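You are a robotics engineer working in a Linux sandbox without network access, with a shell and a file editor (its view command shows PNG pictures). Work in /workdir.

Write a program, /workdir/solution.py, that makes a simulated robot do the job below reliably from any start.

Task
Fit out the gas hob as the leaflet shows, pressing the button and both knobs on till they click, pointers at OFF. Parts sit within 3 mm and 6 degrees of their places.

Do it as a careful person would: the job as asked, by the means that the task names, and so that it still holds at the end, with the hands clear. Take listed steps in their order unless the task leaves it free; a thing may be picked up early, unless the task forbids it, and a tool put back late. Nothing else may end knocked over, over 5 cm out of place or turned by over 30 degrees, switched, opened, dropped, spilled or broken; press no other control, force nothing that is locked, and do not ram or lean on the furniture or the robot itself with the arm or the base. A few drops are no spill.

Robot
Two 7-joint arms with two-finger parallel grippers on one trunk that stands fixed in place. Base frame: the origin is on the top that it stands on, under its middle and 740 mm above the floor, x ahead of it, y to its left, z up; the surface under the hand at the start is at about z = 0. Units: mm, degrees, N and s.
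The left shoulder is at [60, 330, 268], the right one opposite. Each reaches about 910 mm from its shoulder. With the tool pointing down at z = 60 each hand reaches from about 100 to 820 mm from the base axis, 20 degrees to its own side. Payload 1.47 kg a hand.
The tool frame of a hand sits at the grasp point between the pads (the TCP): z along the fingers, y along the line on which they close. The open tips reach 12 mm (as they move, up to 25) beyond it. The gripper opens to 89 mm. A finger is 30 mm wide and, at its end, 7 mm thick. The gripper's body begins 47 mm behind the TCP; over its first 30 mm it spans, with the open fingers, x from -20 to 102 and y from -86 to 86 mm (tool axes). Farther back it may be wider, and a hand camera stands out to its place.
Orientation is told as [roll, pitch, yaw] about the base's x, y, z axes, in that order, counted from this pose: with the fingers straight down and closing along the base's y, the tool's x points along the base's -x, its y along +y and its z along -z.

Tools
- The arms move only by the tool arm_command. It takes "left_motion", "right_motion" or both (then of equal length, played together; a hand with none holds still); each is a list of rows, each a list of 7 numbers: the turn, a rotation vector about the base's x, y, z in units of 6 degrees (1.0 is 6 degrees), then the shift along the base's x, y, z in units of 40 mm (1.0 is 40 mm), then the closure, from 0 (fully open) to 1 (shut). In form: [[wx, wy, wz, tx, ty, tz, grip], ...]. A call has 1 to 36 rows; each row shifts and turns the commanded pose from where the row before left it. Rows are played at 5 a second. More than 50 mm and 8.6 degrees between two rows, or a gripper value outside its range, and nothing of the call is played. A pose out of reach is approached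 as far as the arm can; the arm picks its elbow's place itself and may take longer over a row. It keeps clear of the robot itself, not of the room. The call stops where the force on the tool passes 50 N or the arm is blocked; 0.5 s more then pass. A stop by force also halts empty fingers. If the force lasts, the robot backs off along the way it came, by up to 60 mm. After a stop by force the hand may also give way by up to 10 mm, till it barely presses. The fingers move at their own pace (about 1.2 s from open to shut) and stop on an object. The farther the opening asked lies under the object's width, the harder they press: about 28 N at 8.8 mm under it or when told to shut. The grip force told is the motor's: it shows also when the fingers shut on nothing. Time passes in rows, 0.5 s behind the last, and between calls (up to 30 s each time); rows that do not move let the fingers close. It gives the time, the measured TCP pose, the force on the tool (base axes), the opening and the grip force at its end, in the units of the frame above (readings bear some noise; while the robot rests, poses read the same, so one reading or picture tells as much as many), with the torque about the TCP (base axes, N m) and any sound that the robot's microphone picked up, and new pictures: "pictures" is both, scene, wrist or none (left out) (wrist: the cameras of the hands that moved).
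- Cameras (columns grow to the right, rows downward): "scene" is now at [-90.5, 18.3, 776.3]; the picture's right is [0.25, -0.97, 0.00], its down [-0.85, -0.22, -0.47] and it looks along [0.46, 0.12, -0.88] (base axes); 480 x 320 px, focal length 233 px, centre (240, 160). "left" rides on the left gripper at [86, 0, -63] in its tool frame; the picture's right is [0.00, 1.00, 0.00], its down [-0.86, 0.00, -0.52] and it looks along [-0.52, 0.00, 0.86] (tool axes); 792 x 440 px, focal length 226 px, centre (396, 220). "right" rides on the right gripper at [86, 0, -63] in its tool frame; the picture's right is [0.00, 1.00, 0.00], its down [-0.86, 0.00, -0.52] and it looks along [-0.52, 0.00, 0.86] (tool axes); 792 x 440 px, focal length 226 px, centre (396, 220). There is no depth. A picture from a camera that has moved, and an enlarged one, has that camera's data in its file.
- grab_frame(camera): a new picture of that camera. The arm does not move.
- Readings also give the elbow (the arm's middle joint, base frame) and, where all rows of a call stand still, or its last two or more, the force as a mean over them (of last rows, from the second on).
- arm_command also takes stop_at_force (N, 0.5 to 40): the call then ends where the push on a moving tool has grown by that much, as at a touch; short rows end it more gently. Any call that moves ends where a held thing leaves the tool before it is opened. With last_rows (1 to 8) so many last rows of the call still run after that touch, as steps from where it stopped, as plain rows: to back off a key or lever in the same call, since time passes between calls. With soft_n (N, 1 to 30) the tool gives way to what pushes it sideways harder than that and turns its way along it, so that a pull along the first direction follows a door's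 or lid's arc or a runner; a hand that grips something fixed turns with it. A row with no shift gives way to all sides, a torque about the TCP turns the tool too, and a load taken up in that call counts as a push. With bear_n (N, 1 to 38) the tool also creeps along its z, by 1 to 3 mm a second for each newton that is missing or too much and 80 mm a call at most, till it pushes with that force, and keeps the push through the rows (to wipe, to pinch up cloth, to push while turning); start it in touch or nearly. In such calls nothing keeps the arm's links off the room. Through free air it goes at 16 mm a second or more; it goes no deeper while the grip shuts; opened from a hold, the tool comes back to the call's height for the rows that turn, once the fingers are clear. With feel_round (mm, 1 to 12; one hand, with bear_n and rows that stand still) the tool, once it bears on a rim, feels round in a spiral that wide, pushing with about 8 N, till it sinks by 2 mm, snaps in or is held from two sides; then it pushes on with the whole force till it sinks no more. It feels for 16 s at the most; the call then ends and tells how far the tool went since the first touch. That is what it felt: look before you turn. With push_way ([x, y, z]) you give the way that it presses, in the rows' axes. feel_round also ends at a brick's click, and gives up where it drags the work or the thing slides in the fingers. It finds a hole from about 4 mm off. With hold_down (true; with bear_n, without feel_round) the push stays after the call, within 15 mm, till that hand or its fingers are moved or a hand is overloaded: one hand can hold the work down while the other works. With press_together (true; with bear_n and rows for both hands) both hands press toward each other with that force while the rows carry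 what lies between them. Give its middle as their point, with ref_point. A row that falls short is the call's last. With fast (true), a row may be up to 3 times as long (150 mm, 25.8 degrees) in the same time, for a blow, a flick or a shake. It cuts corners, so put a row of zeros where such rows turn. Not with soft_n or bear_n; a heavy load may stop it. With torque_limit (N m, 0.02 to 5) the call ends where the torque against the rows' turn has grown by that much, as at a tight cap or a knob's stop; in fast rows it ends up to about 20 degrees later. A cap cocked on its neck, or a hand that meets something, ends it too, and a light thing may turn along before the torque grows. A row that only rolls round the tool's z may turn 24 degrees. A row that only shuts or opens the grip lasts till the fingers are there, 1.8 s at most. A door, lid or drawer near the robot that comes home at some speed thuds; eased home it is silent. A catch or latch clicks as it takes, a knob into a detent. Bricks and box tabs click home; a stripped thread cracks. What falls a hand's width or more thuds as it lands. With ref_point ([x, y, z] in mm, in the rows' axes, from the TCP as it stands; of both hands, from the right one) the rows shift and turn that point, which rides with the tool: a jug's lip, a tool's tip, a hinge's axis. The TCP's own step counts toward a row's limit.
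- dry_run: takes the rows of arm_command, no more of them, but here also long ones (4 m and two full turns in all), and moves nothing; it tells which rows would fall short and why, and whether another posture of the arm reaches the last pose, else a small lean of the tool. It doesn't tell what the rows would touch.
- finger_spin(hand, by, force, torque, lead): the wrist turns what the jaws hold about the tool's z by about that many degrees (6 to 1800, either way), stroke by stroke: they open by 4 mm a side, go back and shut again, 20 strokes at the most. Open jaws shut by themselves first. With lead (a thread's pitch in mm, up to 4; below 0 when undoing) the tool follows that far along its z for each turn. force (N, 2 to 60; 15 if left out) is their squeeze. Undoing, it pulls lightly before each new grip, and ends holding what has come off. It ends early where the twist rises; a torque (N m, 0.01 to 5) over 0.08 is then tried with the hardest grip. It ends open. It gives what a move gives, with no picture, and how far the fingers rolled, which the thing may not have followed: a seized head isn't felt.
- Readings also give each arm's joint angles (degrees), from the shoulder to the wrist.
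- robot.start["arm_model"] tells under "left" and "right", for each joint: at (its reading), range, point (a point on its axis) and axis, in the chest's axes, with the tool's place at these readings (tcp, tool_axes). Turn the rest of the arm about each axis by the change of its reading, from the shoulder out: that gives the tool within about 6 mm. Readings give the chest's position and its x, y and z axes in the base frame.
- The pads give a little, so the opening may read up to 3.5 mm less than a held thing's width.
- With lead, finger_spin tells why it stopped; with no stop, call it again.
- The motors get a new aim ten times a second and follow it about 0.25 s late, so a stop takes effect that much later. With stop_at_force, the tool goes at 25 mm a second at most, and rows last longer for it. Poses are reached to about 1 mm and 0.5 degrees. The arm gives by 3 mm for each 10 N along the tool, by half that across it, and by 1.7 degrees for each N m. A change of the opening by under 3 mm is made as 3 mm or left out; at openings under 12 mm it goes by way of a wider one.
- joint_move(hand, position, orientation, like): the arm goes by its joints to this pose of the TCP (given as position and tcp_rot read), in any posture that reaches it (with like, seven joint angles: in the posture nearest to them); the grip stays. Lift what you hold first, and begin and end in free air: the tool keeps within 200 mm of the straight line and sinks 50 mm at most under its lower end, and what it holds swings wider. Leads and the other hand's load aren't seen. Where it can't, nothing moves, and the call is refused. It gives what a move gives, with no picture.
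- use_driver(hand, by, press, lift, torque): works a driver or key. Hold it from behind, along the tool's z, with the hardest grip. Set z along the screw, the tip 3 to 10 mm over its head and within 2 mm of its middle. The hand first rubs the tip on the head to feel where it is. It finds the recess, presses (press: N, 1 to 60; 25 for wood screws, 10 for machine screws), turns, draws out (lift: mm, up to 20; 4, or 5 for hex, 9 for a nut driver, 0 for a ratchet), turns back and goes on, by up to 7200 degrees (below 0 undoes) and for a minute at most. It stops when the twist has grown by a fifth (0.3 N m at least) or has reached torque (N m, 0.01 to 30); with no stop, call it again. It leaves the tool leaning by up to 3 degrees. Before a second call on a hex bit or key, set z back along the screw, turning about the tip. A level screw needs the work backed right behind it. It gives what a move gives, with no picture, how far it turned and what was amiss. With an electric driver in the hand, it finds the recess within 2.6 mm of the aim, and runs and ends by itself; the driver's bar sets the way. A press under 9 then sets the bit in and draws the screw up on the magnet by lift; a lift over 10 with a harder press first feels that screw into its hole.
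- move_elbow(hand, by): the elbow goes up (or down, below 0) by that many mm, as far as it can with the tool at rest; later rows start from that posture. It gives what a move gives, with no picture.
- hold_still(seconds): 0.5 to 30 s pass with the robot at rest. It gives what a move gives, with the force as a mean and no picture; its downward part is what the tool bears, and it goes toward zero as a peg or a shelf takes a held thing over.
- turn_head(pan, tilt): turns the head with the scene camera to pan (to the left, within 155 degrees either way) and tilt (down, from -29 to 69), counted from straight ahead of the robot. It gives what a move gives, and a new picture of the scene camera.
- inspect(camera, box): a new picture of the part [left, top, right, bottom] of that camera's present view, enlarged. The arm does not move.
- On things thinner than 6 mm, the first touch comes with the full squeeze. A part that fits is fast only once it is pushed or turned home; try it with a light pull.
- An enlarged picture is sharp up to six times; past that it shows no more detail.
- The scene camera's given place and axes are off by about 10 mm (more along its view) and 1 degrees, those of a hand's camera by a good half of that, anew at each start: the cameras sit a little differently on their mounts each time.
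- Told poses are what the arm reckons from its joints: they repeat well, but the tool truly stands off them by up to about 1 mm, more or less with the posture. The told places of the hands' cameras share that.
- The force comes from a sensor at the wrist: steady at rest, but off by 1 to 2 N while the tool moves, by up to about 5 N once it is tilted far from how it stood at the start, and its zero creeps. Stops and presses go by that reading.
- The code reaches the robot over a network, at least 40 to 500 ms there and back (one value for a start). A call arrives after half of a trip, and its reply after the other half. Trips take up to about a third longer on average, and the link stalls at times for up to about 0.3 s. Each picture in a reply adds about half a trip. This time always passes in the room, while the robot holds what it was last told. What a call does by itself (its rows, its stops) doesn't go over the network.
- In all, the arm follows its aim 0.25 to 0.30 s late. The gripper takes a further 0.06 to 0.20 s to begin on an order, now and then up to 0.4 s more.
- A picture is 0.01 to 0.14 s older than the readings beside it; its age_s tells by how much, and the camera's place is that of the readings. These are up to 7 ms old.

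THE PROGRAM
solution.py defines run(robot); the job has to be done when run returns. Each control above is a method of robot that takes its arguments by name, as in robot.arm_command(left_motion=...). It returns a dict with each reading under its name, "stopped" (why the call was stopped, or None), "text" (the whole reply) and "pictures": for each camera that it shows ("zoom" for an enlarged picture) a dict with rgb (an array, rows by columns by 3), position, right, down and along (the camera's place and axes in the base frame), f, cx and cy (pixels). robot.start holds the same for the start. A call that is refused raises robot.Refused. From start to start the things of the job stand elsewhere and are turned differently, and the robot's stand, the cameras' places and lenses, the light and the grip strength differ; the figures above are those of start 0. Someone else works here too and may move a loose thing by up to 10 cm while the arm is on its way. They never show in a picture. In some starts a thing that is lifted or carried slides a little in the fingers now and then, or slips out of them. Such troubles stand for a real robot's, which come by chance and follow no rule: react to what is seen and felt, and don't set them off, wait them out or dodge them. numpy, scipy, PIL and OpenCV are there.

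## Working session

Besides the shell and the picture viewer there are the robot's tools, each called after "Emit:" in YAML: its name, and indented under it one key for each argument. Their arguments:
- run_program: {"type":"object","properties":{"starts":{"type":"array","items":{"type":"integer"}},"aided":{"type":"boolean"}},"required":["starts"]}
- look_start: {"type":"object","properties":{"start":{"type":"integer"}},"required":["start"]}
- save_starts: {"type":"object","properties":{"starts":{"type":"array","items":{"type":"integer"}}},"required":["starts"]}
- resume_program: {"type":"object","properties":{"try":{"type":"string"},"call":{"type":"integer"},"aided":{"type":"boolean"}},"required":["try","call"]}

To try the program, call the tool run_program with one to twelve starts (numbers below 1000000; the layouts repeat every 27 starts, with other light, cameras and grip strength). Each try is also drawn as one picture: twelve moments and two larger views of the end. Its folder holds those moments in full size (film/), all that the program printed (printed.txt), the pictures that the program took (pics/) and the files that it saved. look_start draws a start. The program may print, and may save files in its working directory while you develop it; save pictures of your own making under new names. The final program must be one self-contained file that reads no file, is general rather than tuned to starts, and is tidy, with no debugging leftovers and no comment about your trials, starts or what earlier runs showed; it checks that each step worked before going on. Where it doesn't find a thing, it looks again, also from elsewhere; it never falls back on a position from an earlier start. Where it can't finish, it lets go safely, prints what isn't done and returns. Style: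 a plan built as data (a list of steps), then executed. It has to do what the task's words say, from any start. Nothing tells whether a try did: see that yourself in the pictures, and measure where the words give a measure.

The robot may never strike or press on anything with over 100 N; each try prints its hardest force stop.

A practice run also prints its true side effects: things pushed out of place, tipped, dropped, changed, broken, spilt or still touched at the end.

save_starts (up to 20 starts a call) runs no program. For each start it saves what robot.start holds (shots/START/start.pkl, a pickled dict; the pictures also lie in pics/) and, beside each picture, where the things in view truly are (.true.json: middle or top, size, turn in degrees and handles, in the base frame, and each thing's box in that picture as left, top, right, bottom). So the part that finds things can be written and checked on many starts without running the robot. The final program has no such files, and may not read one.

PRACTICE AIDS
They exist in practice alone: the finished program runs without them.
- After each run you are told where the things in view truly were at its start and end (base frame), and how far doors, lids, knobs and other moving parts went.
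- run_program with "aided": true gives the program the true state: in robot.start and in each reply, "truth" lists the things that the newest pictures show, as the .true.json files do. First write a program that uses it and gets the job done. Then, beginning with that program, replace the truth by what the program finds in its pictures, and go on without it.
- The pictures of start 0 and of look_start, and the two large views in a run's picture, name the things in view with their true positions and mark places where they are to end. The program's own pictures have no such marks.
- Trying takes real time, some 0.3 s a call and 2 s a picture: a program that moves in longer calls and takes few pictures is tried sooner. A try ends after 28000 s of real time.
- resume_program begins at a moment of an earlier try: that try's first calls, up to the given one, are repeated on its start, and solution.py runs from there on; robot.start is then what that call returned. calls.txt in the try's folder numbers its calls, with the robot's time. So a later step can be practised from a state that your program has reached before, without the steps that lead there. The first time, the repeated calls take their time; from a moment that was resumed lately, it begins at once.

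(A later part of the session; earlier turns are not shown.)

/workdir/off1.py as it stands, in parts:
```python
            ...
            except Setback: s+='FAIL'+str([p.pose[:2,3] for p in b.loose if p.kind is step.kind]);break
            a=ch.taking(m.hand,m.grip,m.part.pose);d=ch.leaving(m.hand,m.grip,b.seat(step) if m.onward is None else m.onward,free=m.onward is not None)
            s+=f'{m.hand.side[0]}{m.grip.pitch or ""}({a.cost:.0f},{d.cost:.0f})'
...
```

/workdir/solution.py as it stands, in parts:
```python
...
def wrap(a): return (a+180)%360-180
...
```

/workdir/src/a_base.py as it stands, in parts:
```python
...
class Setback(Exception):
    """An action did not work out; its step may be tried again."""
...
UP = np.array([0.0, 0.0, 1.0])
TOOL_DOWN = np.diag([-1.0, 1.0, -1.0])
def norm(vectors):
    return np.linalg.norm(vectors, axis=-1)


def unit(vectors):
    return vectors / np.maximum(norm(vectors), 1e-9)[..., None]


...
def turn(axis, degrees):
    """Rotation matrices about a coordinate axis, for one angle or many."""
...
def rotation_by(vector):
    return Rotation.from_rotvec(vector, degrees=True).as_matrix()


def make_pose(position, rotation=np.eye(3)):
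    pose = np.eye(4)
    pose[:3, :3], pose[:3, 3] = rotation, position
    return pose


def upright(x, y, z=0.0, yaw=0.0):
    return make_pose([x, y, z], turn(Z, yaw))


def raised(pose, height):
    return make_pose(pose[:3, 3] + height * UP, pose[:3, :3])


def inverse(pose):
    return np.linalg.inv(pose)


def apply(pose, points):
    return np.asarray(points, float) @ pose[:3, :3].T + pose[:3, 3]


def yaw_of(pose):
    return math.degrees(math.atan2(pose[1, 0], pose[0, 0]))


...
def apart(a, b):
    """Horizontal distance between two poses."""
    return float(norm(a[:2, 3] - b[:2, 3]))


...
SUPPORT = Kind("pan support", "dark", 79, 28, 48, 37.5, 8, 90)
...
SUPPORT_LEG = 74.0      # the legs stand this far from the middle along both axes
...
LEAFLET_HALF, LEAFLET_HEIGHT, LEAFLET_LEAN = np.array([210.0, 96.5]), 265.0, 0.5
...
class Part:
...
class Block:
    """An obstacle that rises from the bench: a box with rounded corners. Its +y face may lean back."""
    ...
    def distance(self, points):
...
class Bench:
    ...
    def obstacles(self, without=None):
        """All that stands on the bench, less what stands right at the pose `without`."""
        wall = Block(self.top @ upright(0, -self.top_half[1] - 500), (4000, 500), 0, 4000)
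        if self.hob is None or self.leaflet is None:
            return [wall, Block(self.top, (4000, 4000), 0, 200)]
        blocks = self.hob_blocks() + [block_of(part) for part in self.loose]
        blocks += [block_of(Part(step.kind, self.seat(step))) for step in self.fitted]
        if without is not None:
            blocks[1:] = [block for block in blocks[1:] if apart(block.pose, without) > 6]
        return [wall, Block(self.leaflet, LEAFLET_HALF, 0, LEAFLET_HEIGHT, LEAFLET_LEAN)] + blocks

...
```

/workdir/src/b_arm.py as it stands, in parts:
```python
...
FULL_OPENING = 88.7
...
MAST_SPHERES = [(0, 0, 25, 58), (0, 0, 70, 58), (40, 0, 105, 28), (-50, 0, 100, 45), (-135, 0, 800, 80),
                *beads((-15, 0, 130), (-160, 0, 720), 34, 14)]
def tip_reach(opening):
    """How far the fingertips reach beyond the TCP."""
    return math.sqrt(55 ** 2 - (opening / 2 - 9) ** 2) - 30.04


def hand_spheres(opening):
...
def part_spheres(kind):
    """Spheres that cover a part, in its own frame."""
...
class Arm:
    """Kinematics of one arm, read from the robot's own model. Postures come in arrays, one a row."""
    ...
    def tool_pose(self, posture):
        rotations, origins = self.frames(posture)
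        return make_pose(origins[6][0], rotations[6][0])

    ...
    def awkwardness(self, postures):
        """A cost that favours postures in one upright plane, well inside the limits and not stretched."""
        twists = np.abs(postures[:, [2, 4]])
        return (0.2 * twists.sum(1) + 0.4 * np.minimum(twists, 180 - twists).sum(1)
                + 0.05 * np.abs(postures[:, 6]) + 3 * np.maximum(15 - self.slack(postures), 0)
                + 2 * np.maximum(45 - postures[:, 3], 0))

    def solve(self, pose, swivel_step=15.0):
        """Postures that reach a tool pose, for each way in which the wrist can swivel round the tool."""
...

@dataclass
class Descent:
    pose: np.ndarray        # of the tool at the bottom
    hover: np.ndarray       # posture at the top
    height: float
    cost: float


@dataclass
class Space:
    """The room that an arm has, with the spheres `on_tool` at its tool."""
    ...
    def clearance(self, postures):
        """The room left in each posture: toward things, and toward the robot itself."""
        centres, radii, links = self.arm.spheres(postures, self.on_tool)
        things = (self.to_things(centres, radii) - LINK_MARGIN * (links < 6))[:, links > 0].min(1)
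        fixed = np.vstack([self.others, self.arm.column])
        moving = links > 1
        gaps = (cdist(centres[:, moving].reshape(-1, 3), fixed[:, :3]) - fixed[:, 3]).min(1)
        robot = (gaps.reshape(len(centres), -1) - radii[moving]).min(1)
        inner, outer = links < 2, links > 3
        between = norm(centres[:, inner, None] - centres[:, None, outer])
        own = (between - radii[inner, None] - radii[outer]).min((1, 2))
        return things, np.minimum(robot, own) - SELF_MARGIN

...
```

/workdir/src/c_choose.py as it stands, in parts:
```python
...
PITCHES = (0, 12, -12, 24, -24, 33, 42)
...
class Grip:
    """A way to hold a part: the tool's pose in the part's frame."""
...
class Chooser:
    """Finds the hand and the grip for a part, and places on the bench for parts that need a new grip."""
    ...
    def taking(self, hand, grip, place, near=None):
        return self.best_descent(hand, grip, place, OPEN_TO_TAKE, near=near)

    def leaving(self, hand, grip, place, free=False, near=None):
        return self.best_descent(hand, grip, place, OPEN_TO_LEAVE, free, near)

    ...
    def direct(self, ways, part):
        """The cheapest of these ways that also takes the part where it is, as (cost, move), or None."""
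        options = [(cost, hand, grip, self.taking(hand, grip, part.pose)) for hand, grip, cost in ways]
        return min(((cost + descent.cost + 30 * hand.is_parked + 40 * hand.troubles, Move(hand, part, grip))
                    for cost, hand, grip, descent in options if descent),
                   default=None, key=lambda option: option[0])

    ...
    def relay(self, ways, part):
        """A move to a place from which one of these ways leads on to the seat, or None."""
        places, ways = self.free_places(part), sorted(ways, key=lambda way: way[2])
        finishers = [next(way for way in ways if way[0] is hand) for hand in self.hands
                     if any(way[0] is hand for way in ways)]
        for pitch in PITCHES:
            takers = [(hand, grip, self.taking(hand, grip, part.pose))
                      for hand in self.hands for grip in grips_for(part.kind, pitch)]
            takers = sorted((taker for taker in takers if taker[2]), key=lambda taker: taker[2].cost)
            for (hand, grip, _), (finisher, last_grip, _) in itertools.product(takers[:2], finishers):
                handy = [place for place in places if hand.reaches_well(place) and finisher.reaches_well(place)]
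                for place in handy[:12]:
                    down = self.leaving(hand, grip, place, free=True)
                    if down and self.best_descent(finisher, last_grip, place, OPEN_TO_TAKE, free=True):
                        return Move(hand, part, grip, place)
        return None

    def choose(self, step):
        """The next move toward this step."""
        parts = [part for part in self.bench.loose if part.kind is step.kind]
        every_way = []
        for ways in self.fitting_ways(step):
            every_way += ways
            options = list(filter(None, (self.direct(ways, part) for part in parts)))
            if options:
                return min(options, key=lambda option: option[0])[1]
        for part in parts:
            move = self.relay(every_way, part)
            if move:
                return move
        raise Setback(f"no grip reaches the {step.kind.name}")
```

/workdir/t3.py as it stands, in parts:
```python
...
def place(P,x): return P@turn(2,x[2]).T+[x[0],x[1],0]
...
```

```bash
cd /workdir && python3 - <<'E'
s=open('src/b_arm.py').read()
s=s.replace("LINK_MARGIN * (links < 6))[:, links > 0].min(1)","LINK_MARGIN * (links < 6))[:, links > 1].min(1)")
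open('src/b_arm.py','w').write(s)
s=open('src/a_base.py').read()
s=s.replace("Block(self.top, (4000, 4000), 0, 200)","Block(self.top, (4000, 4000), 0, LEAFLET_HEIGHT)")
open('src/a_base.py','w').write(s)
s=open('src/c_choose.py').read()
s=s.replace('''@dataclass
class Move:
    """One hand takes a part with one grip and puts it on its seat, or on the bench within better reach."""
    hand: "Hand"
    part: Part
    grip: Grip
    onward: np.ndarray = None       # the place on the bench, if it is not for the seat yet
''','''def frame_grips(pitch):
    """Grips on a pan support's frame, near a corner: they reach farther, but only serve to slide it."""
    rotation = turn(Z, 0 if pitch >= 0 else 180) @ turn(Y, pitch) @ TOOL_DOWN
    tips = [np.array([42, side * SUPPORT_LEG, 28]) for side in (1, -1)]
    return [Grip(SUPPORT, make_pose(tip - tip_reach(10) * rotation[:, 2], rotation), pitch) for tip in tips]


@dataclass
class Move:
    """One hand takes a part with one grip and puts it on its seat, or on the bench within better reach."""
    hand: "Hand"
    part: Part
    grip: Grip
    onward: np.ndarray = None       # the place on the bench, if it is not for the seat yet
    slide: np.ndarray = None        # the shift along the bench, if it is not to be lifted
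''')
s=s.replace('''    def choose(self, step):''','''    def slide(self, ways, part):
        """A move that slides a far pan support to where one of these ways can take it, or None."""
        outline = apply(part.pose, part_spheres(SUPPORT)[:, :3] * [1, 1, 0]) - 50 * UP
        blocks = self.bench.obstacles(without=part.pose)
        for hand in self.hands:
            inward = unit((hand.arm.shoulder - part.pose[:3, 3]) * [1, 1, 0])
            shifts = [length * turn(Z, angle) @ inward for length in (50, 80, 110, 140)
                      for angle in (0, 15, -15, 30, -30, 45, -45, 60, -60)]
            shifts = [shift for shift in shifts if all(
                block.distance(outline + shift * share).min() > 14
                for block in blocks for share in (0.25, 0.5, 0.75, 1))]
            grips = [grip for pitch in PITCHES + (50,) for grip in frame_grips(pitch)
                     if self.taking(hand, grip, part.pose)]
            for grip, shift in itertools.product(grips[:2], shifts):
                there = Part(SUPPORT, make_pose(shift * 0.8) @ part.pose)
                self.bench.loose.remove(part)
                fine = self.direct(ways, there) and self.leaving(hand, grip, make_pose(shift) @ part.pose)
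                self.bench.loose.append(part)
                if fine:
                    return Move(hand, part, grip, slide=shift)
        return None

    def choose(self, step):''')
s=s.replace('''            move = self.relay(every_way, part)
''','''            move = self.relay(every_way, part) or (part.kind is SUPPORT and self.slide(every_way, part))
''')
s=s.replace('''            down = self.leaving(hand, grip, place, free=True)''','''            down = self.leaving(hand, grip, place, free=True)''')
open('src/c_choose.py','w').write(s)
s=open('off1.py').read()
s=s.replace("            a=ch.taking","            if m.slide is not None: s+=f'slide{m.grip.pitch}{m.slide.round()}>';m.part.pose=make_pose(m.slide)@m.part.pose;continue\n            a=ch.taking")
open('off1.py','w').write(s)
E
OMP_NUM_THREADS=1 python3 off1.py 6
cat > src/d_hand.py <<'E'
# ----------------------------------------------------------------------------------------------------
# Moving the hands

class Dropped(Setback):
    """The part has left the fingers."""


class Rig:
    """The robot with its latest readings and its two hands, of which one works while the other waits."""

    def __init__(self, robot, bench):
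        self.robot, self.bench, self.readings = robot, bench, robot.start
        self.random = np.random.default_rng(0)
        self.hands = [Hand(self, side) for side in ("left", "right")]

    def call(self, control, **arguments):
        reply = getattr(self.robot, control)(**arguments)
        if "time_s" in reply:
            self.readings = reply
        return reply

    def spheres(self):
        return np.vstack([hand.spheres(hand.posture) for hand in self.hands] + [MAST_SPHERES])


class Hand:
    def __init__(self, rig, side):
        self.rig, self.side, self.arm = rig, side, Arm(rig.robot.start, side)
        self.aim, self.closure = self.pose, 0.0     # as last commanded
        self.held = None                            # the Grip on the part that it carries
        self.park_posture, self.is_parked = None, False
        self.troubles = 0
        self.refused = []                           # stretches of routes that the robot would not take

    def reading(self, name):
        return np.array(self.rig.readings[f"{self.side}_{name}"], float)

    @property
    def other(self):
        return next(hand for hand in self.rig.hands if hand is not self)

    @property
    def posture(self):
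        return self.reading("joint angles")

    @property
    def pose(self):
        turned = Rotation.from_euler("xyz", self.reading("tcp_rot"), degrees=True)
        return make_pose(self.reading("position"), turned.as_matrix() @ TOOL_DOWN)

    @property
    def opening(self):
        return float(np.clip(self.reading("grip_width"), 0, FULL_OPENING))

    def spheres(self, posture):
        centres, radii, _ = self.arm.spheres(posture, hand_spheres(self.opening))
        return np.vstack([np.c_[centres[0], radii], self.arm.column])

    def space(self, blocks, opening=None, parked=False):
        """The room that this arm has with the other one where it is, or else parked."""
        other = self.other.spheres(self.other.park_posture if parked else self.other.posture)
        on_tool = hand_spheres(self.opening if opening is None else opening)
        return Space(self.arm, on_tool, blocks, np.vstack([other, MAST_SPHERES]))

    def travel_space(self):
        space = self.space(self.rig.bench.obstacles())
        if self.held:
            load, in_tool = part_spheres(self.held.kind), inverse(self.held.tool)
            space.on_tool = np.vstack([space.on_tool, np.c_[apply(in_tool, load[:, :3]), load[:, 3]]])
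            space.load_up = in_tool[:3, 2]
        return space

    def reaches_well(self, place):
        return 260 < norm(place[:2, 3] - self.arm.shoulder[:2]) < 620

    def round_shoulder(self, azimuth, radius, height):
        """A tool pose that points down, its camera outermost. The azimuth counts toward its own side."""
        azimuth *= 1 if self.side == "left" else -1
        x, y = (self.arm.shoulder + turn(Z, azimuth) @ [radius, 0, 0])[:2]
        return make_pose([x, y, height], turn(Z, azimuth + 180) @ TOOL_DOWN)

    def posture_for(self, pose, room=20.0):
        """An easy posture for a pose in free air, or None."""
        postures = self.arm.solve(pose)
        if len(postures):
            space = self.space(self.rig.bench.obstacles(), parked=self.other.park_posture is not None)
            postures = postures[np.min(space.clearance(postures), 0) > room]
        return postures[np.argmin(self.arm.awkwardness(postures))] if len(postures) else None

    def choose_parking(self):
        options = (self.posture_for(self.round_shoulder(azimuth, 170, 540), 25)
                   for azimuth in (160, -160, 130, -130, 100, 70, 0))
        self.park_posture = next((posture for posture in options if posture is not None), self.posture)

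    def park(self):
        if not self.is_parked:
            self.follow_route(self.park_posture)
            self.is_parked = True

    def travel(self, goal):
        """Go to a posture through free air, with the other hand out of the way."""
        self.other.park()
        self.follow_route(goal)

    def follow_route(self, goal):
        self.is_parked = False
        for _ in range(8):
            route = self.travel_space().route(self.posture, goal, self.refused, self.rig.random)
            if all(self.follow_line(a, b) for a, b in zip(route, route[1:])):
                return
        raise Setback(f"the {self.side} arm does not get to its goal")

    def follow_line(self, start, end):
        """Move by the joints, in stretches so short that the arm keeps to the planned line."""
        count = math.ceil(max(np.abs(end - start)[:6].max(), 1) / 50)
        for posture in np.linspace(start, end, count + 1)[1:]:
            pose = self.arm.tool_pose(posture)
            angles = Rotation.from_matrix(pose[:3, :3] @ TOOL_DOWN).as_euler("xyz", degrees=True)
            try:
                reply = self.rig.call("joint_move", hand=self.side, position=pose[:3, 3].tolist(),
                                      orientation=angles.tolist(), like=posture.tolist())
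            except self.rig.robot.Refused:
                self.refused.append((start, end))
                return False
            self.aim = self.pose if reply["stopped"] else pose
            self.check_load()
            if reply["stopped"] or np.abs(self.posture - posture).max() > 20:
                self.refused.append((start, end))
                return False
        return True

    def rows_to(self, target, stride):
        shift = target[:3, 3] - self.aim[:3, 3]
        twist = Rotation.from_matrix(target[:3, :3] @ self.aim[:3, :3].T).as_rotvec(degrees=True)
        count = int(np.clip(math.ceil(max(norm(shift) / stride, norm(twist) / 5)), 1, 33))
        return [[*(twist / count / 6), *(shift / count / 40), self.closure]] * count

    def command(self, rows, **options):
        return self.rig.call("arm_command", **{f"{self.side}_motion": rows}, **options)

    def still(self, count):
        return [[0.0] * 6 + [self.closure]] * count

    def glide(self, target, stride=20.0, **options):
        """Move the tool along a straight line. Tells whether it arrived."""
        start = self.aim[:3, 3]
        reply = self.command(self.rows_to(target, stride), **options)
        arrived = not reply["stopped"] and norm(self.pose[:3, 3] - target[:3, 3]) < 3
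        if arrived:
            self.aim = target
        else:
            way = unit(target[:3, 3] - start)
            self.aim = make_pose(start + way * (way @ (self.pose[:3, 3] - start)), self.aim[:3, :3])
        self.check_load()
        return arrived

    def rise(self, height):
        """Go straight up until the TCP is that high."""
        return self.glide(raised(self.aim, max(height - self.aim[2, 3], 0)))

    def set_opening(self, opening):
        if abs(1 - opening / FULL_OPENING - self.closure) > 0.005:
            self.closure = float(np.clip(1 - opening / FULL_OPENING, 0, 1))
            self.command(self.still(1))

    def check_load(self):
        if self.held and self.opening < min(self.held.kind.width - 5, self.held.kind.width / 2):
            kind, self.held = self.held.kind, None
            raise Dropped(f"the {kind.name} slipped out of the fingers")


E
```

```text
6 l(103,4) l(6,4) l(103,3) l12(4,4)>l(3,3) l(4,4) slide33[-50.  -4.   0.]>l33(28,26) l(8,15) r(4,20) l-24(121,21)>l(17,29) 20s
```

```bash
cd /workdir && cat > src/e_view.py <<'E'
# ----------------------------------------------------------------------------------------------------
# Pictures

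class View:
    """A picture with its camera's place, and the spheres of the robot's body that hide things in it."""

    def __init__(self, picture, mount, body):
        self.rgb = np.asarray(picture["rgb"])
        self.size = np.array(self.rgb.shape[1::-1])
        self.focal, self.centre = picture["f"], np.array([picture["cx"], picture["cy"]]) - 0.5
        axes = np.stack([picture["right"], picture["down"], picture["along"]], 1)
        self.told = make_pose(picture["position"], axes)
        self.mount = mount      # shift and turn from the told place to the true one, shared by the camera
        self.body = body[norm(body[:, :3] - picture["position"]) > body[:, 3] + 4]
        smooth = cv2.GaussianBlur(self.rgb.astype(np.float32), (0, 0), 0.7) + 8
        red, green, blue = cv2.split(np.log(smooth))
        self.brightness = (red + green + blue) / 3
        self.greenness, self.redness = green - (red + blue) / 2, red - (green + blue) / 2

    def camera(self, mount=None):
        mount = self.mount if mount is None else mount
        return self.told @ make_pose(mount[:3], rotation_by(mount[3:]))

    @property
    def eye(self):
        return self.camera()[:3, 3]

    def project(self, points, mount=None):
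        camera = self.camera(mount)
        local = (points - camera[:3, 3]) @ camera[:3, :3]
        return self.centre + self.focal * local[..., :2] / np.maximum(local[..., 2:], 1e-3)

    def on_plane(self, pixels, z):
        """Where the rays through these pixels meet the level plane at that height."""
        camera, slopes = self.camera(), (np.asarray(pixels, float) - self.centre) / self.focal
        rays = slopes @ camera[:3, :2].T + camera[:3, 2]
        return camera[:3, 3] + rays * ((z - camera[2, 3]) / np.minimum(rays[..., 2:], -1e-3))

    def frames_in(self, pixels, border=2):
        return ((pixels >= border) & (pixels < self.size - 1 - border)).all(-1)

    def hidden(self, points, spheres=None, margin=2.0):
        """Whether the robot's body, or else these spheres, stand between the camera and the points."""
        spheres = self.body if spheres is None else spheres
        sights, centres = points.reshape(-1, 3) - self.eye, spheres[:, :3] - self.eye
        along = np.clip(unit(sights) @ centres.T, 0, None)
        blocked = (norm(centres) ** 2 - along ** 2 < (spheres[:, 3] + margin) ** 2)
        return (blocked & (along < norm(sights)[:, None])).any(1).reshape(points.shape[:-1])

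    def shows(self, points, margin=2.0):
        return self.frames_in(self.project(points)) & ~self.hidden(points, margin=margin)

    @staticmethod
    def sample(channel, pixels):
        grid = np.clip(pixels, -1e4, 1e4).astype(np.float32).reshape(len(pixels), -1, 2)
        values = cv2.remap(channel, grid, None, cv2.INTER_LINEAR, borderMode=cv2.BORDER_REPLICATE)
        return values.reshape(pixels.shape[:-1])


def level_grid(low, high, cell, z):
    """Points of a level grid; its first index runs along y and its second along x."""
    x, y = np.meshgrid(np.arange(low[0], high[0], cell), np.arange(low[1], high[1], cell))
    return np.stack([x, y, np.full(x.shape, float(z))], -1)


def find_bench_top(views):
    """The pose and the half sizes of the green bench top, whose far long edge runs along the wall."""
    grid = level_grid((-1500, -1700), (1700, 1700), 10, 0)
    green = np.zeros(grid.shape[:2], bool)
    for view in views:
        pixels = view.project(grid)
        near = norm(grid - view.eye) < 2.6 * view.eye[2]
        green |= near & view.frames_in(pixels) & (view.sample(view.greenness, pixels) > 0.13)
    green = cv2.morphologyEx(green.astype(np.uint8), cv2.MORPH_OPEN, np.ones((3, 3)))
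    _, labels, stats, _ = cv2.connectedComponentsWithStats(green)
    points = grid[(green > 0) & (stats[labels, cv2.CC_STAT_AREA] > 150)]
    if len(points) < 2000:
        raise Setback("the bench top is not in sight")
    (x, y), sides, yaw = cv2.minAreaRect(points[:, :2].astype(np.float32))
    yaw = wrap(yaw + (90 if sides[0] < sides[1] else 0) - 90, 180) + 90
    return upright(x, y, 0, yaw), np.array([max(sides), min(sides)]) / 2


E
cat > src/g_eyes.py <<'E'
# ----------------------------------------------------------------------------------------------------
# Looking

class Eyes:
    """Takes the pictures and keeps the bench's record up to date from them."""

    def __init__(self, rig):
        self.rig, self.bench = rig, rig.bench
        self.mounts = {camera: np.zeros(6) for camera in ("left", "right", "scene")}

    def view(self, camera, picture):
        return View(picture, self.mounts[camera], self.rig.spheres())

    def wide(self, hand):
        return self.view(hand.side, self.rig.call("grab_frame", camera=hand.side)["pictures"][hand.side])

    def zoomed(self, hand, point, half):
        """An enlarged picture of what lies within `half` of a point."""
        told = self.rig.robot.start["pictures"][hand.side]
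        size, focal = np.array(np.shape(told["rgb"])[1::-1]), told["f"]
        local = apply(inverse(hand.pose @ HAND_CAMERA), point)
        reach = size * np.clip(half * focal / local[2] / size[1], 1 / 12, 1 / 2)
        middle = np.clip(size / 2 + focal * local[:2] / local[2], reach, size - reach)
        box = [round(edge) for edge in (*(middle - reach), *(middle + reach))]
        return self.view(hand.side, self.rig.call("inspect", camera=hand.side, box=box)["pictures"]["zoom"])

    def head_sweep(self, pans):
        return [self.view("scene", self.rig.call("turn_head", pan=pan, tilt=52)["pictures"]["scene"])
                for pan in pans]

    def spin(self, hand, posture, rolls):
        """Pictures from one posture with the hand rolled to several angles."""
        views = []
        space = hand.space(self.bench.obstacles(), parked=True)
        for roll in rolls if hand.posture[6] < 0 else rolls[::-1]:
            goal = np.r_[posture[:6], roll]
            if np.min(space.clearance(goal)) > 15:
                hand.travel(goal)
                views.append(self.wide(hand))
        return views

    def lookouts(self, hand):
        """Postures high over the bench, the nearest to the hob (or else to the bench's middle) first."""
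        middle = self.bench.top if self.bench.hob is None else self.bench.hob
        poses = [hand.round_shoulder(azimuth, radius, 400)
                 for azimuth in range(-90, 91, 45) for radius in (300, 540)]
        poses = [pose for pose in poses
                 if (np.abs(apply(inverse(self.bench.top), pose[:3, 3])[:2]) < self.bench.top_half).all()]
        postures = (hand.posture_for(pose) for pose in sorted(poses, key=lambda pose: apart(pose, middle)))
        return (posture for posture in postures if posture is not None)

    def hob_views(self, hand):
        """Pictures of the hob from close above, looking four ways."""
        spots = [self.bench.hob @ upright(x, y, 215) for x in range(-160, 161, 40) for y in (-50, 0, 50)]
        spots.sort(key=lambda spot: apart(spot, self.bench.hob) / 3 + abs(
            norm(spot[:2, 3] - hand.arm.shoulder[:2]) - 420))
        views = []
        for roll in (-135, -45, 45, 135) if hand.posture[6] < 0 else (135, 45, -45, -135):
            for spot in spots:
                x, y = spot[:2, 3] - hand.arm.shoulder[:2]
                tool = turn(Z, math.degrees(math.atan2(y, x)) + 180 + roll) @ TOOL_DOWN
                posture = hand.posture_for(make_pose(spot[:3, 3] - tool @ [70, 0, 0], tool))
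                if posture is not None:
                    hand.travel(posture)
                    views.append(self.wide(hand))
                    break
        return views


E
cat > src/h_work.py <<'E'
# ----------------------------------------------------------------------------------------------------
# Doing the steps

TRIES_PER_STEP = 8
SEATED_WITHIN = 1.5
PRESS_FORCE = 40.0


class Fitter:
    def __init__(self, robot):
        self.bench = Bench()
        self.rig = Rig(robot, self.bench)
        self.eyes = Eyes(self.rig)
        self.chooser = Chooser(self.bench, self.rig.hands)

    def approach(self, move):
        """Hover over the part and look at it, until it is where the hand is about to come down."""
        hand, part = move.hand, move.part
        hand.set_opening(part.kind.width + OPEN_TO_TAKE)
        for visit in range(5):
            descent = self.chooser.taking(hand, move.grip, part.pose, None if hand.is_parked else hand.posture)
            if descent is None:
                raise Setback(f"the {part.kind.name} needs another grip")
            if visit and np.abs(descent.hover - hand.posture).max() < 12 and apart(descent.pose, hand.pose) < 20:
                return descent
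            hand.travel(descent.hover)
            self.eyes.measure_loose(hand, part)
        raise Setback(f"the {part.kind.name} does not stay in its place")

    def grasp(self, move):
        hand, kind = move.hand, move.part.kind
        descent = self.approach(move)
        there = (hand.glide(raised(descent.pose, descent.height)) and hand.glide(raised(descent.pose, 30))
                 and hand.glide(descent.pose, 5, stop_at_force=6))
        if there:
            hand.set_opening(0)
        if not there or abs(hand.opening - kind.width) > 4.5:
            hand.troubles += 1
            hand.set_opening(kind.width + OPEN_TO_TAKE)
            hand.rise(descent.pose[2, 3] + descent.height)
            raise Setback(f"the fingers did not get hold of the {kind.name}")
        return descent

    def take(self, move):
        hand = move.hand
        descent = self.grasp(move)
        self.bench.loose.remove(move.part)
        hand.held = Grip(move.part.kind, inverse(move.part.pose) @ hand.pose, move.grip.pitch)
        hand.glide(raised(descent.pose, descent.height), 12)
        self.eyes.measure_held(hand)

    def let_go(self, hand, width, height):
        hand.held = None
        hand.set_opening(width + OPEN_TO_LEAVE)
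        hand.rise(height)

    def slide(self, move):
        hand, part = move.hand, move.part
        descent = self.grasp(move)
        start = hand.pose
        hand.glide(make_pose(move.slide + 2 * UP) @ hand.aim, 5, stop_at_force=12)
        part.pose = make_pose((hand.pose[:3, 3] - start[:3, 3]) * [1, 1, 0]) @ part.pose
        self.let_go(hand, part.kind.width + 6, descent.pose[2, 3] + descent.height)

    def bring_over(self, hand, place, free):
        """Carry the held part over a place; gives the way down and the pose that the part is to have."""
        level = Grip(hand.held.kind, levelled_grip(hand.held.tool), hand.held.pitch)
        descent = self.chooser.leaving(hand, level, place, free, hand.posture)
        if descent is None:
            raise Setback(f"the {level.kind.name} cannot be put there with this grip")
        hand.travel(descent.hover)
        return descent, descent.pose @ inverse(level.tool)

    def put_down(self, hand, place):
        kind = hand.held.kind
        descent, place = self.bring_over(hand, place, free=True)
        hand.glide(raised(descent.pose, 20))
        hand.glide(raised(descent.pose, -3), 3, stop_at_force=3)
        self.bench.loose.append(Part(kind, place))
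        self.let_go(hand, kind.width, descent.pose[2, 3] + descent.height)

    def fit(self, hand, step):
        seat = self.bench.seat(step)
        descent, place = self.bring_over(hand, seat, free=False)
        on_hob, lead = inverse(self.bench.hob) @ place, step.meets - step.seat[2]
        hand.glide(raised(descent.pose, lead + 14))
        self.eyes.measure_hob(hand)
        self.eyes.measure_held(hand)
        target = self.bench.hob @ on_hob @ hand.held.tool
        hand.glide(raised(target, lead + 4), 5)
        hand.glide(raised(target, -6), 2, stop_at_force=5 if step.kind is not SUPPORT else 10)
        left = hand.pose[2, 3] - target[2, 3]
        print("left", step.label, round(left, 1), np.round(hand.pose[:2, 3] - target[:2, 3], 1))
        if left > SEATED_WITHIN:
            reply = hand.command(hand.still(2), bear_n=8 if step.kind is not SUPPORT else 12, feel_round=4)
            hand.aim = hand.pose
            print("felt", round(hand.pose[2, 3] - target[2, 3], 1), np.round(hand.pose[:2, 3] - target[:2, 3], 1))
        self.bench.fitted[step] = False
        self.let_go(hand, step.kind.width, descent.pose[2, 3] + descent.height)
        self.eyes.check_seated(hand, step)

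    def press(self, hand, step):
        top = step.seat[2] + step.kind.height + tip_reach(0)
        over = make_pose([*self.bench.seat(step)[:2, 3], top], hand.aim[:3, :3])
        hand.set_opening(0)
        hand.glide(raised(over, 8))
        for force in (20, PRESS_FORCE):
            hand.glide(raised(over, -20), 1, stop_at_force=force)
            print("pressed", force, round(hand.pose[2, 3] - top, 1), self.rig.readings.get("heard"))
            if "snap" in str(self.rig.readings.get("heard")):
                break
        hand.rise(top + 40)

    def do(self, step):
        for _ in range(TRIES_PER_STEP):
            try:
                self.eyes.make_sure_of(step.kind)
                move = self.chooser.choose(step)
                if move.slide is not None:
                    self.slide(move)
                    continue
                self.take(move)
                if move.onward is not None:
                    self.put_down(move.hand, move.onward)
                    continue
                self.fit(move.hand, step)
                if step.press:
                    self.press(move.hand, step)
                self.bench.fitted[step] = True
                return
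            except Setback as setback:
                print(f"{step.label}: {setback}")
                if any(hand.held for hand in self.rig.hands):
                    raise


def levelled_grip(tool):
    return tool


def run(robot):
    fitter = Fitter(robot)
    fitter.eyes.survey()
    for step in PLAN:
        fitter.do(step)
E
python3 - <<'E'
s=open('/workdir/src/e_view.py').read()
s=s.replace('''class View:''','''HAND_CAMERA = make_pose([86, 0, -63], turn(Y, -31.1) @ turn(Z, 90))     # in the tool's frame


class View:''',1)
open('/workdir/src/e_view.py','w').write(s)
E
cat > src/dev_log.py <<'E'


# ======== development logging
import sys, pickle, time, traceback, os
LOG = []; TRUTH = []; TAG = ['']
def _merge(things):
    for t in things or []:
        same = [u for u in TRUTH if u['name'] == t['name']]
        twin = t['name'] in ('pan support', 'hob knob')
        d = [math.dist(u['centre'], t['centre']) for u in same]
        n = sum(u['name'] == t['name'] for u in things)
        if same and (not twin or len(same) == 2 or min(d) < 3):
            TRUTH[[id(u) for u in TRUTH].index(id(same[int(np.argmin(d))]))] = t
        else:
            TRUTH.append(t)
_call = Rig.call
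def call(self, control, **a):
    t0 = time.process_time()
    try:
        r = _call(self, control, **a)
    except Exception as e:
        print('   REFUSED', control, {k: np.round(v, 0).tolist() if isinstance(v, list) else v for k, v in a.items() if 'motion' not in k}, str(e)[:160]); raise
    self.n = getattr(self, 'n', 0) + 1
    if r.get('pictures'):
        self.truth = r.get('truth'); _merge(self.truth)
    ex = [ln[:200] for ln in r['text'].split('\n') if not ln.startswith(('left_', 'right_', 'chest', 'head', 'time_s', 'truth')) and 'joints allow' not in ln] if 'time_s' in r and not r.get('pictures') else []
    ex = [e.replace("the commanded pose now lies on the row's line, as far along as the tool got", '').replace('the force on the tool changed by as much as was asked', 'touch') for e in ex]
    if ex and not (len(ex) == 1 and 'touch; ' in ex[0]):
        h = a.get('hand') or ('left' if 'left_motion' in a else 'right')
        print('  ', self.n, r['time_s'], control, h, r[h + '_position'], r[h + '_tcp_rot'], 'w', r[h + '_grip_width'], *ex)
    return r
Rig.call = call
_view = Eyes.view
def view(self, camera, picture):
    v = _view(self, camera, picture)
    hand = next((h for h in self.rig.hands if h.side == camera), None)
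    f = sys._getframe(1); names = []
    while f is not None and len(names) < 5:
        names.append(f.f_code.co_name); f = f.f_back
    LOG.append(dict(n=getattr(self.rig, 'n', 0), camera=camera, by=names, step=TAG[0], picture={k: x for k, x in picture.items() if k != 'rgb'}, body=self.rig.spheres(), truth=getattr(self.rig, 'truth', None),
                    all=list(TRUTH), tool=hand and hand.pose, opening=hand and hand.opening, mount=self.mounts[camera].copy(), held=hand and hand.held and (hand.held.kind.name, hand.held.tool),
                    hob=self.bench.hob, leaflet=self.bench.leaflet, top=(self.bench.top, self.bench.top_half), loose=[(p.kind.name, p.pose) for p in self.bench.loose], fitted=[PLAN.index(s) for s in self.bench.fitted]))
    return v
Eyes.view = view
_do = Fitter.do
def do(self, step, *a):
    TAG[0] = step.label; print('==', step.label, 'call', self.rig.n, 't', self.rig.readings['time_s'])
    return _do(self, step, *a)
Fitter.do = do
_choose = Chooser.choose
def choose(self, step):
    m = _choose(self, step)
    print('   move', m.hand.side, m.grip.pitch, m.part.pose[:2, 3].round(), '' if m.onward is None else m.onward[:2, 3].round(), '' if m.slide is None else m.slide.round())
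    return m
Chooser.choose = choose
_run = run
def run(robot):
    real = sys.stdout; sys.stdout = open('out.txt', 'w', buffering=1); t0 = time.time()
    _merge(robot.start.get('truth'))
    try:
        _run(robot)
    except Exception:
        print(traceback.format_exc())
    print('real s', round(time.time() - t0), 'cpu', round(time.process_time()))
    pickle.dump(LOG, open('log.pkl', 'wb')); sys.stdout = real
E
cat > src/dev_truth.py <<'E'


# ======== truth in place of perception
KINDS = {k.name: k for k in ROUND_KINDS + (SUPPORT,)}; KINDS['hob knob'] = KNOB
def tpose(t):
    return upright(*t['centre'][:2], t['centre'][2] - t['size'][2] / 2, t['yaw'])
def sync(self):
    b = self.bench; b.loose = []
    for t in TRUTH:
        if t['name'] == 'gas hob': b.hob = upright(*t['centre'][:2], 0, t['yaw'])
        elif t['name'] == 'gas hob leaflet': b.leaflet = upright(*t['centre'][:2], 0, t['yaw'] + 180)
    for t in TRUTH:
        if t['name'] in KINDS and not any(s.kind is KINDS[t['name']] and apart(b.seat(s), tpose(t)) < 10 for s in b.fitted): b.loose.append(Part(KINDS[t['name']], tpose(t)))
def survey(self):
    b = self.bench
    b.top, b.top_half = find_bench_top(self.head_sweep((-85, 0, 85)))
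    print('top', b.top[:2, 3].round(), round(yaw_of(b.top)), b.top_half.round())
    for h in self.rig.hands: h.choose_parking()
    for h in self.rig.hands: self.spin(h, next(self.lookouts(h)), (-120, 0, 120))
    sync(self)
    print('leaflet in top', apply(inverse(b.top), b.leaflet[:3, 3]).round(), round(wrap(yaw_of(b.leaflet) - yaw_of(b.top))), len(b.loose))
    for h in self.rig.hands[::-1]: self.hob_views(h)
    sync(self)
def near(self, kind, pose):
    ts = [t for t in self.rig.truth or [] if KINDS.get(t['name']) is kind]
    return min(ts, key=lambda t: apart(tpose(t), pose), default=None)
def measure_loose(self, hand, part):
    self.wide(hand); t = near(self, part.kind, part.pose)
    if t is None: print('NOT SEEN'); return
    if apart(tpose(t), part.pose) > 3: print('   MOVED', part.pose[:3, 3].round(), t)
    part.pose = tpose(t)
def measure_held(self, hand):
    g = hand.held; p = hand.pose @ inverse(g.tool)
    self.zoomed(hand, apply(p, [0, 0, g.kind.height * .8]), g.kind.radius * 1.3 + 12); t = near(self, g.kind, p)
    if t is None: print('HELD NOT SEEN'); return
    d = (tpose(t)[:3, 3] - p[:3, 3]) @ hand.pose[:3, :3]
    if np.abs(d).max() > 1.6 or t['tilt'] > 1: print('   SLID', d.round(1), t['tilt'], t['yaw'], round(yaw_of(p)), hand.opening)
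    if np.abs(d).max() > 1.6: p[:3, 3] = tpose(t)[:3, 3]; g.tool = inverse(p) @ hand.pose
def measure_hob(self, hand):
    self.wide(hand)
    for t in self.rig.truth:
        if t['name'] == 'gas hob':
            if apart(tpose(t), self.bench.hob) > .5: print('   HOB MOVED', self.bench.hob[:2, 3], t['centre'], t['yaw'])
            self.bench.hob = upright(*t['centre'][:2], 0, t['yaw'])
def check_seated(self, hand, step):
    self.wide(hand); t = near(self, step.kind, self.bench.seat(step))
    print('   seated', t and ((tpose(t)[:3, 3] - self.bench.seat(step)[:3, 3]).round(1), t['tilt'], wrap(t['yaw'] - yaw_of(self.bench.hob), step.kind.period or 1)))
def make_sure_of(self, kind):
    if not any(p.kind is kind for p in self.bench.loose):
        h = next(h for h in self.rig.hands if not h.is_parked); self.wide(h)
        self.spin(h, next(self.lookouts(h)), (-120, 0, 120)); sync(self)
        print('   FOUND', [t for t in TRUTH if KINDS.get(t['name']) is kind])
Eyes.survey, Eyes.measure_loose, Eyes.measure_held, Eyes.measure_hob, Eyes.check_seated, Eyes.make_sure_of = survey, measure_loose, measure_held, measure_hob, check_seated, make_sure_of
E
cat > build.py <<'E'
import sys,glob
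parts=sorted(f for f in glob.glob('/workdir/src/?_*.py'))+[f'/workdir/src/dev_{n}.py' for n in sys.argv[1:]]
open('/workdir/solution.py','w').write(''.join(open(f).read() for f in parts))
E
python3 build.py truth log && python3 -c "
exec(open('solution.py').read());print(HAND_CAMERA.round(3))"
```

```text
[[  0.     -0.856  -0.517  86.   ]
 [  1.      0.      0.      0.   ]
 [  0.     -0.517   0.856 -63.   ]
 [  0.      0.      0.      1.   ]]
```

Emit:
run_program:
  starts: [0]
  aided: true

```text
start 0: the program ran to its end; ended at 145 s after 84 calls; force stops 0; side effects: hob crown large is still touched; picture: runs/016_start0/film.png
truly, at the start (base frame, mm): gas hob middle [306.0, 206.0, 33.0], turned -89.0 degrees; large burner crown middle [173.0, 491.0, 10.0], turned -77.0 degrees; large burner cap middle [315.0, 646.0, 8.0], turned 74.0 degrees; pan support middle [492.0, 572.0, 24.0], turned 42.0 degrees; small burner crown middle [127.0, -104.0, 10.0], turned 141.0 degrees; small burner cap middle [113.0, -200.0, 8.0], turned -56.0 degrees; pan support middle [399.0, -222.0, 24.0], turned 4.0 degrees; hob knob middle [393.0, -72.0, 12.0], turned 6.0 degrees; spark button middle [234.0, -216.0, 9.0], turned 167.0 degrees; gas hob leaflet middle [661.0, 216.0, 133.0], turned -90.0 degrees
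truly, at the end (base frame, mm): gas hob middle [306.0, 206.0, 33.0], turned -89.0 degrees; large burner crown middle [174.0, 491.0, 99.0], turned -77.0 degrees; large burner cap middle [315.0, 646.0, 8.0], turned 74.0 degrees; pan support middle [492.0, 572.0, 24.0], turned 42.0 degrees; small burner crown middle [307.0, 164.0, 57.0], turned -164.0 degrees; small burner cap middle [113.0, -200.0, 8.0], turned -56.0 degrees; pan support middle [399.0, -222.0, 24.0], turned 4.0 degrees; hob knob middle [149.0, 568.0, 12.0], turned -68.0 degrees; hob knob middle [393.0, -72.0, 12.0], turned 6.0 degrees
```

```bash
cd /workdir && cat runs/016_start0/out.txt | cut -c1-330; ls runs/016_start0/pics | grep png | tr '\n' ' '
```

```text
top [358. 224.] 92 [797. 417.]
leaflet in top [ -19. -302.    0.] -2 9
== small crown on its cup call 51 t 96.3
   move left 0 [ 127. -104.]  
left small crown on its cup -0.1 [ 0.  -0.7]
   seated (array([ 0.3, -0. ,  0. ]), 0, 0.0)
== large crown on its cup call 73 t 126.9
   move left 0 [173. 491.]  
large crown on its cup: no free route for the arm
Traceback (most recent call last):
  File "solution.py", line 1280, in run
    _run(robot)
    ~~~~^^^^^^^
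  File "solution.py", line 1166, in run
    fitter.do(step)
    ~~~~~~~~~^^^^^^
  File "solution.py", line 1267, in do
    return _do(self, step, *a)
  File "solution.py", line 1147, in do
    self.fit(move.hand, step)
    ~~~~~~~~^^^^^^^^^^^^^^^^^
  File "solution.py", line 1105, in fit
    descent, place = self.bring_over(hand, seat, free=False)
                     ~~~~~~~~~~~~~~~^^^^^^^^^^^^^^^^^^^^^^^^
  File "solution.py", line 1092, in bring_over
    hand.travel(descent.hover)
    ~~~~~~~~~~~^^^^^^^^^^^^^^^
  File "solution.py", line 798, in travel
    self.follow_route(goal)
    ~~~~~~~~~~~~~~~~~^^^^^^
  File "solution.py", line 803, in follow_route
    route = self.travel_space().route(self.posture, goal, self.refused, self.rig.random)
  File "solution.py", line 533, in route
    raise Setback("no free route for the arm")
<run_path>.Setback: no free route for the arm

real s 177 cpu 9
000_left.png 000_right.png 000_scene.png 001_scene.png 002_scene.png 003_scene.png 010_left.png 013_left.png 015_left.png 027_right.png 030_right.png 032_right.png 035_right.png 037_right.png 040_right.png 042_right.png 057_left.png 059_left.png 062_left.png 064_left.png 068_left.png 071_left.png 073_left.png 080_zoom.png 084_left.png 085_zoom.png 091_left.png 097_left.png 104_zoom.png 
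```

View /workdir/runs/016_start0/film.png

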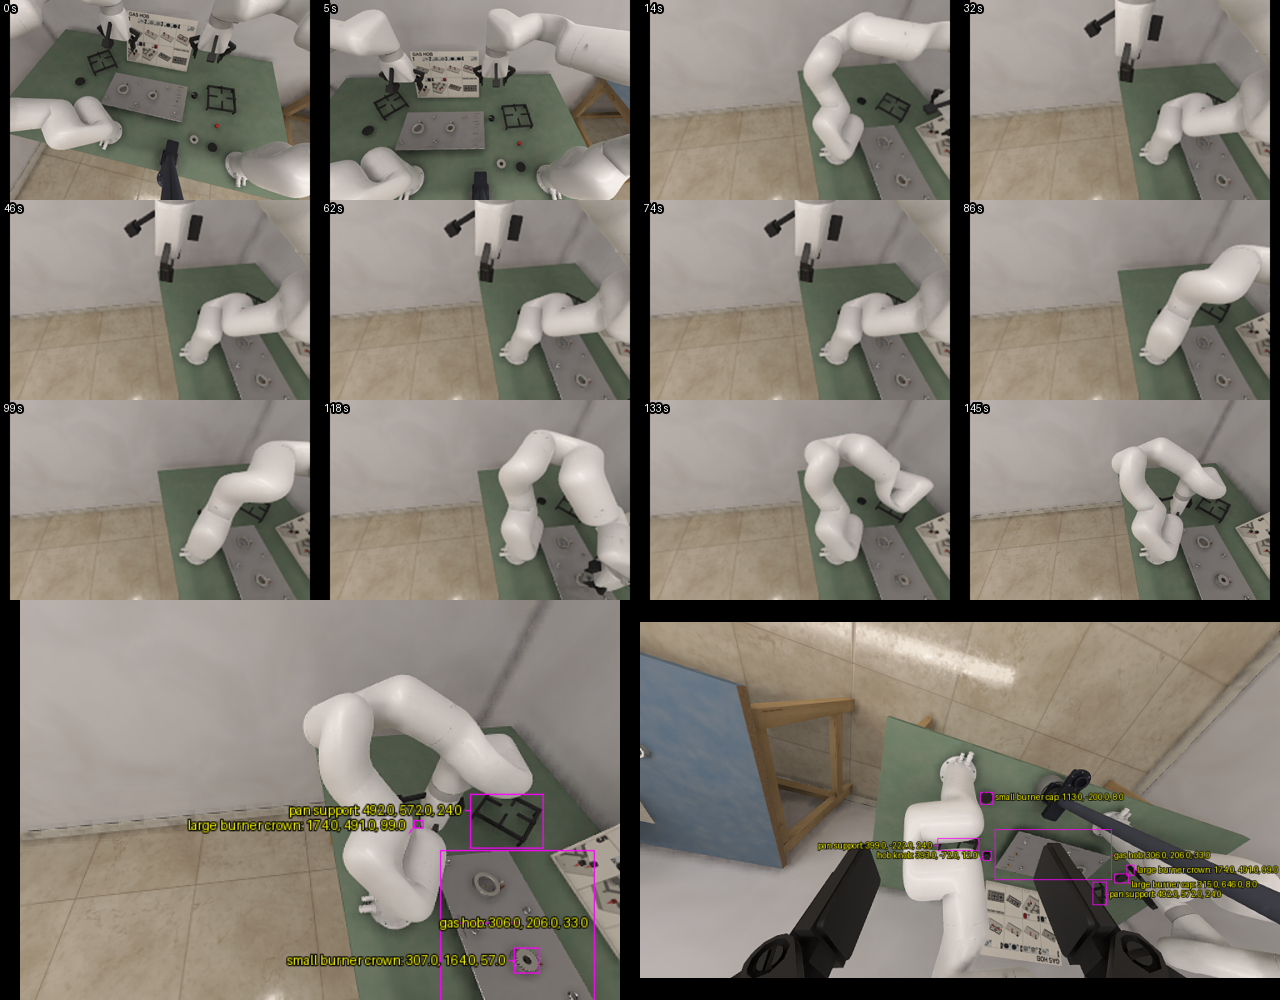

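```bash
cd /workdir && awk '{printf "%s:%s:%s  ",$1,$2,substr($4,1,5)}' runs/016_start0/calls.txt
```

```text
1:2.3:turn_  2:4.6:turn_  3:6.8:turn_  4:9.7:joint  5:11.6:joint  6:14.1:joint  7:16.1:joint  8:17.8:joint  9:18.0:grab_  10:21.3:joint  11:21.5:grab_  12:24.9:joint  13:25.0:grab_  14:26.9:joint  15:28.7:joint  16:30.3:joint  17:31.9:joint  18:34.7:joint  19:37.3:joint  20:39.2:joint  21:41.4:joint  22:41.6:grab_  23:45.7:joint  24:45.9:grab_  25:49.2:joint  26:49.4:grab_  27:55.5:joint  28:55.7:grab_  29:58.5:joint  30:58.6:grab_  31:61.7:joint  32:61.9:grab_  33:64.6:joint  34:64.8:grab_  35:67.5:joint  36:69.3:joint  37:71.9:joint  38:73.6:joint  39:76.1:joint  40:77.9:joint  41:79.6:joint  42:82.0:joint  43:83.9:joint  44:86.3:joint  45:86.5:grab_  46:90.1:joint  47:90.2:grab_  48:93.3:joint  49:93.5:grab_  50:96.3:joint  51:96.4:grab_  52:98.9:arm_c  53:102.3:joint  54:102.5:grab_  55:104.2:joint  56:104.3:grab_  57:106.0:joint  58:106.2:grab_  59:107.6:arm_c  60:108.9:arm_c  61:110.8:arm_c  62:112.8:arm_c  63:115.2:arm_c  64:115.3:inspe  65:118.2:joint  66:119.2:arm_c  67:119.3:grab_  68:119.6:inspe  69:120.8:arm_c  70:123.5:arm_c  71:125.6:arm_c  72:126.9:arm_c  73:127.1:grab_  74:129.3:arm_c  75:131.5:joint  76:133.4:joint  77:135.2:joint  78:135.3:grab_  79:136.7:arm_c  80:138.1:arm_c  81:140.0:arm_c  82:142.0:arm_c  83:144.3:arm_c  84:144.5:inspe  
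```

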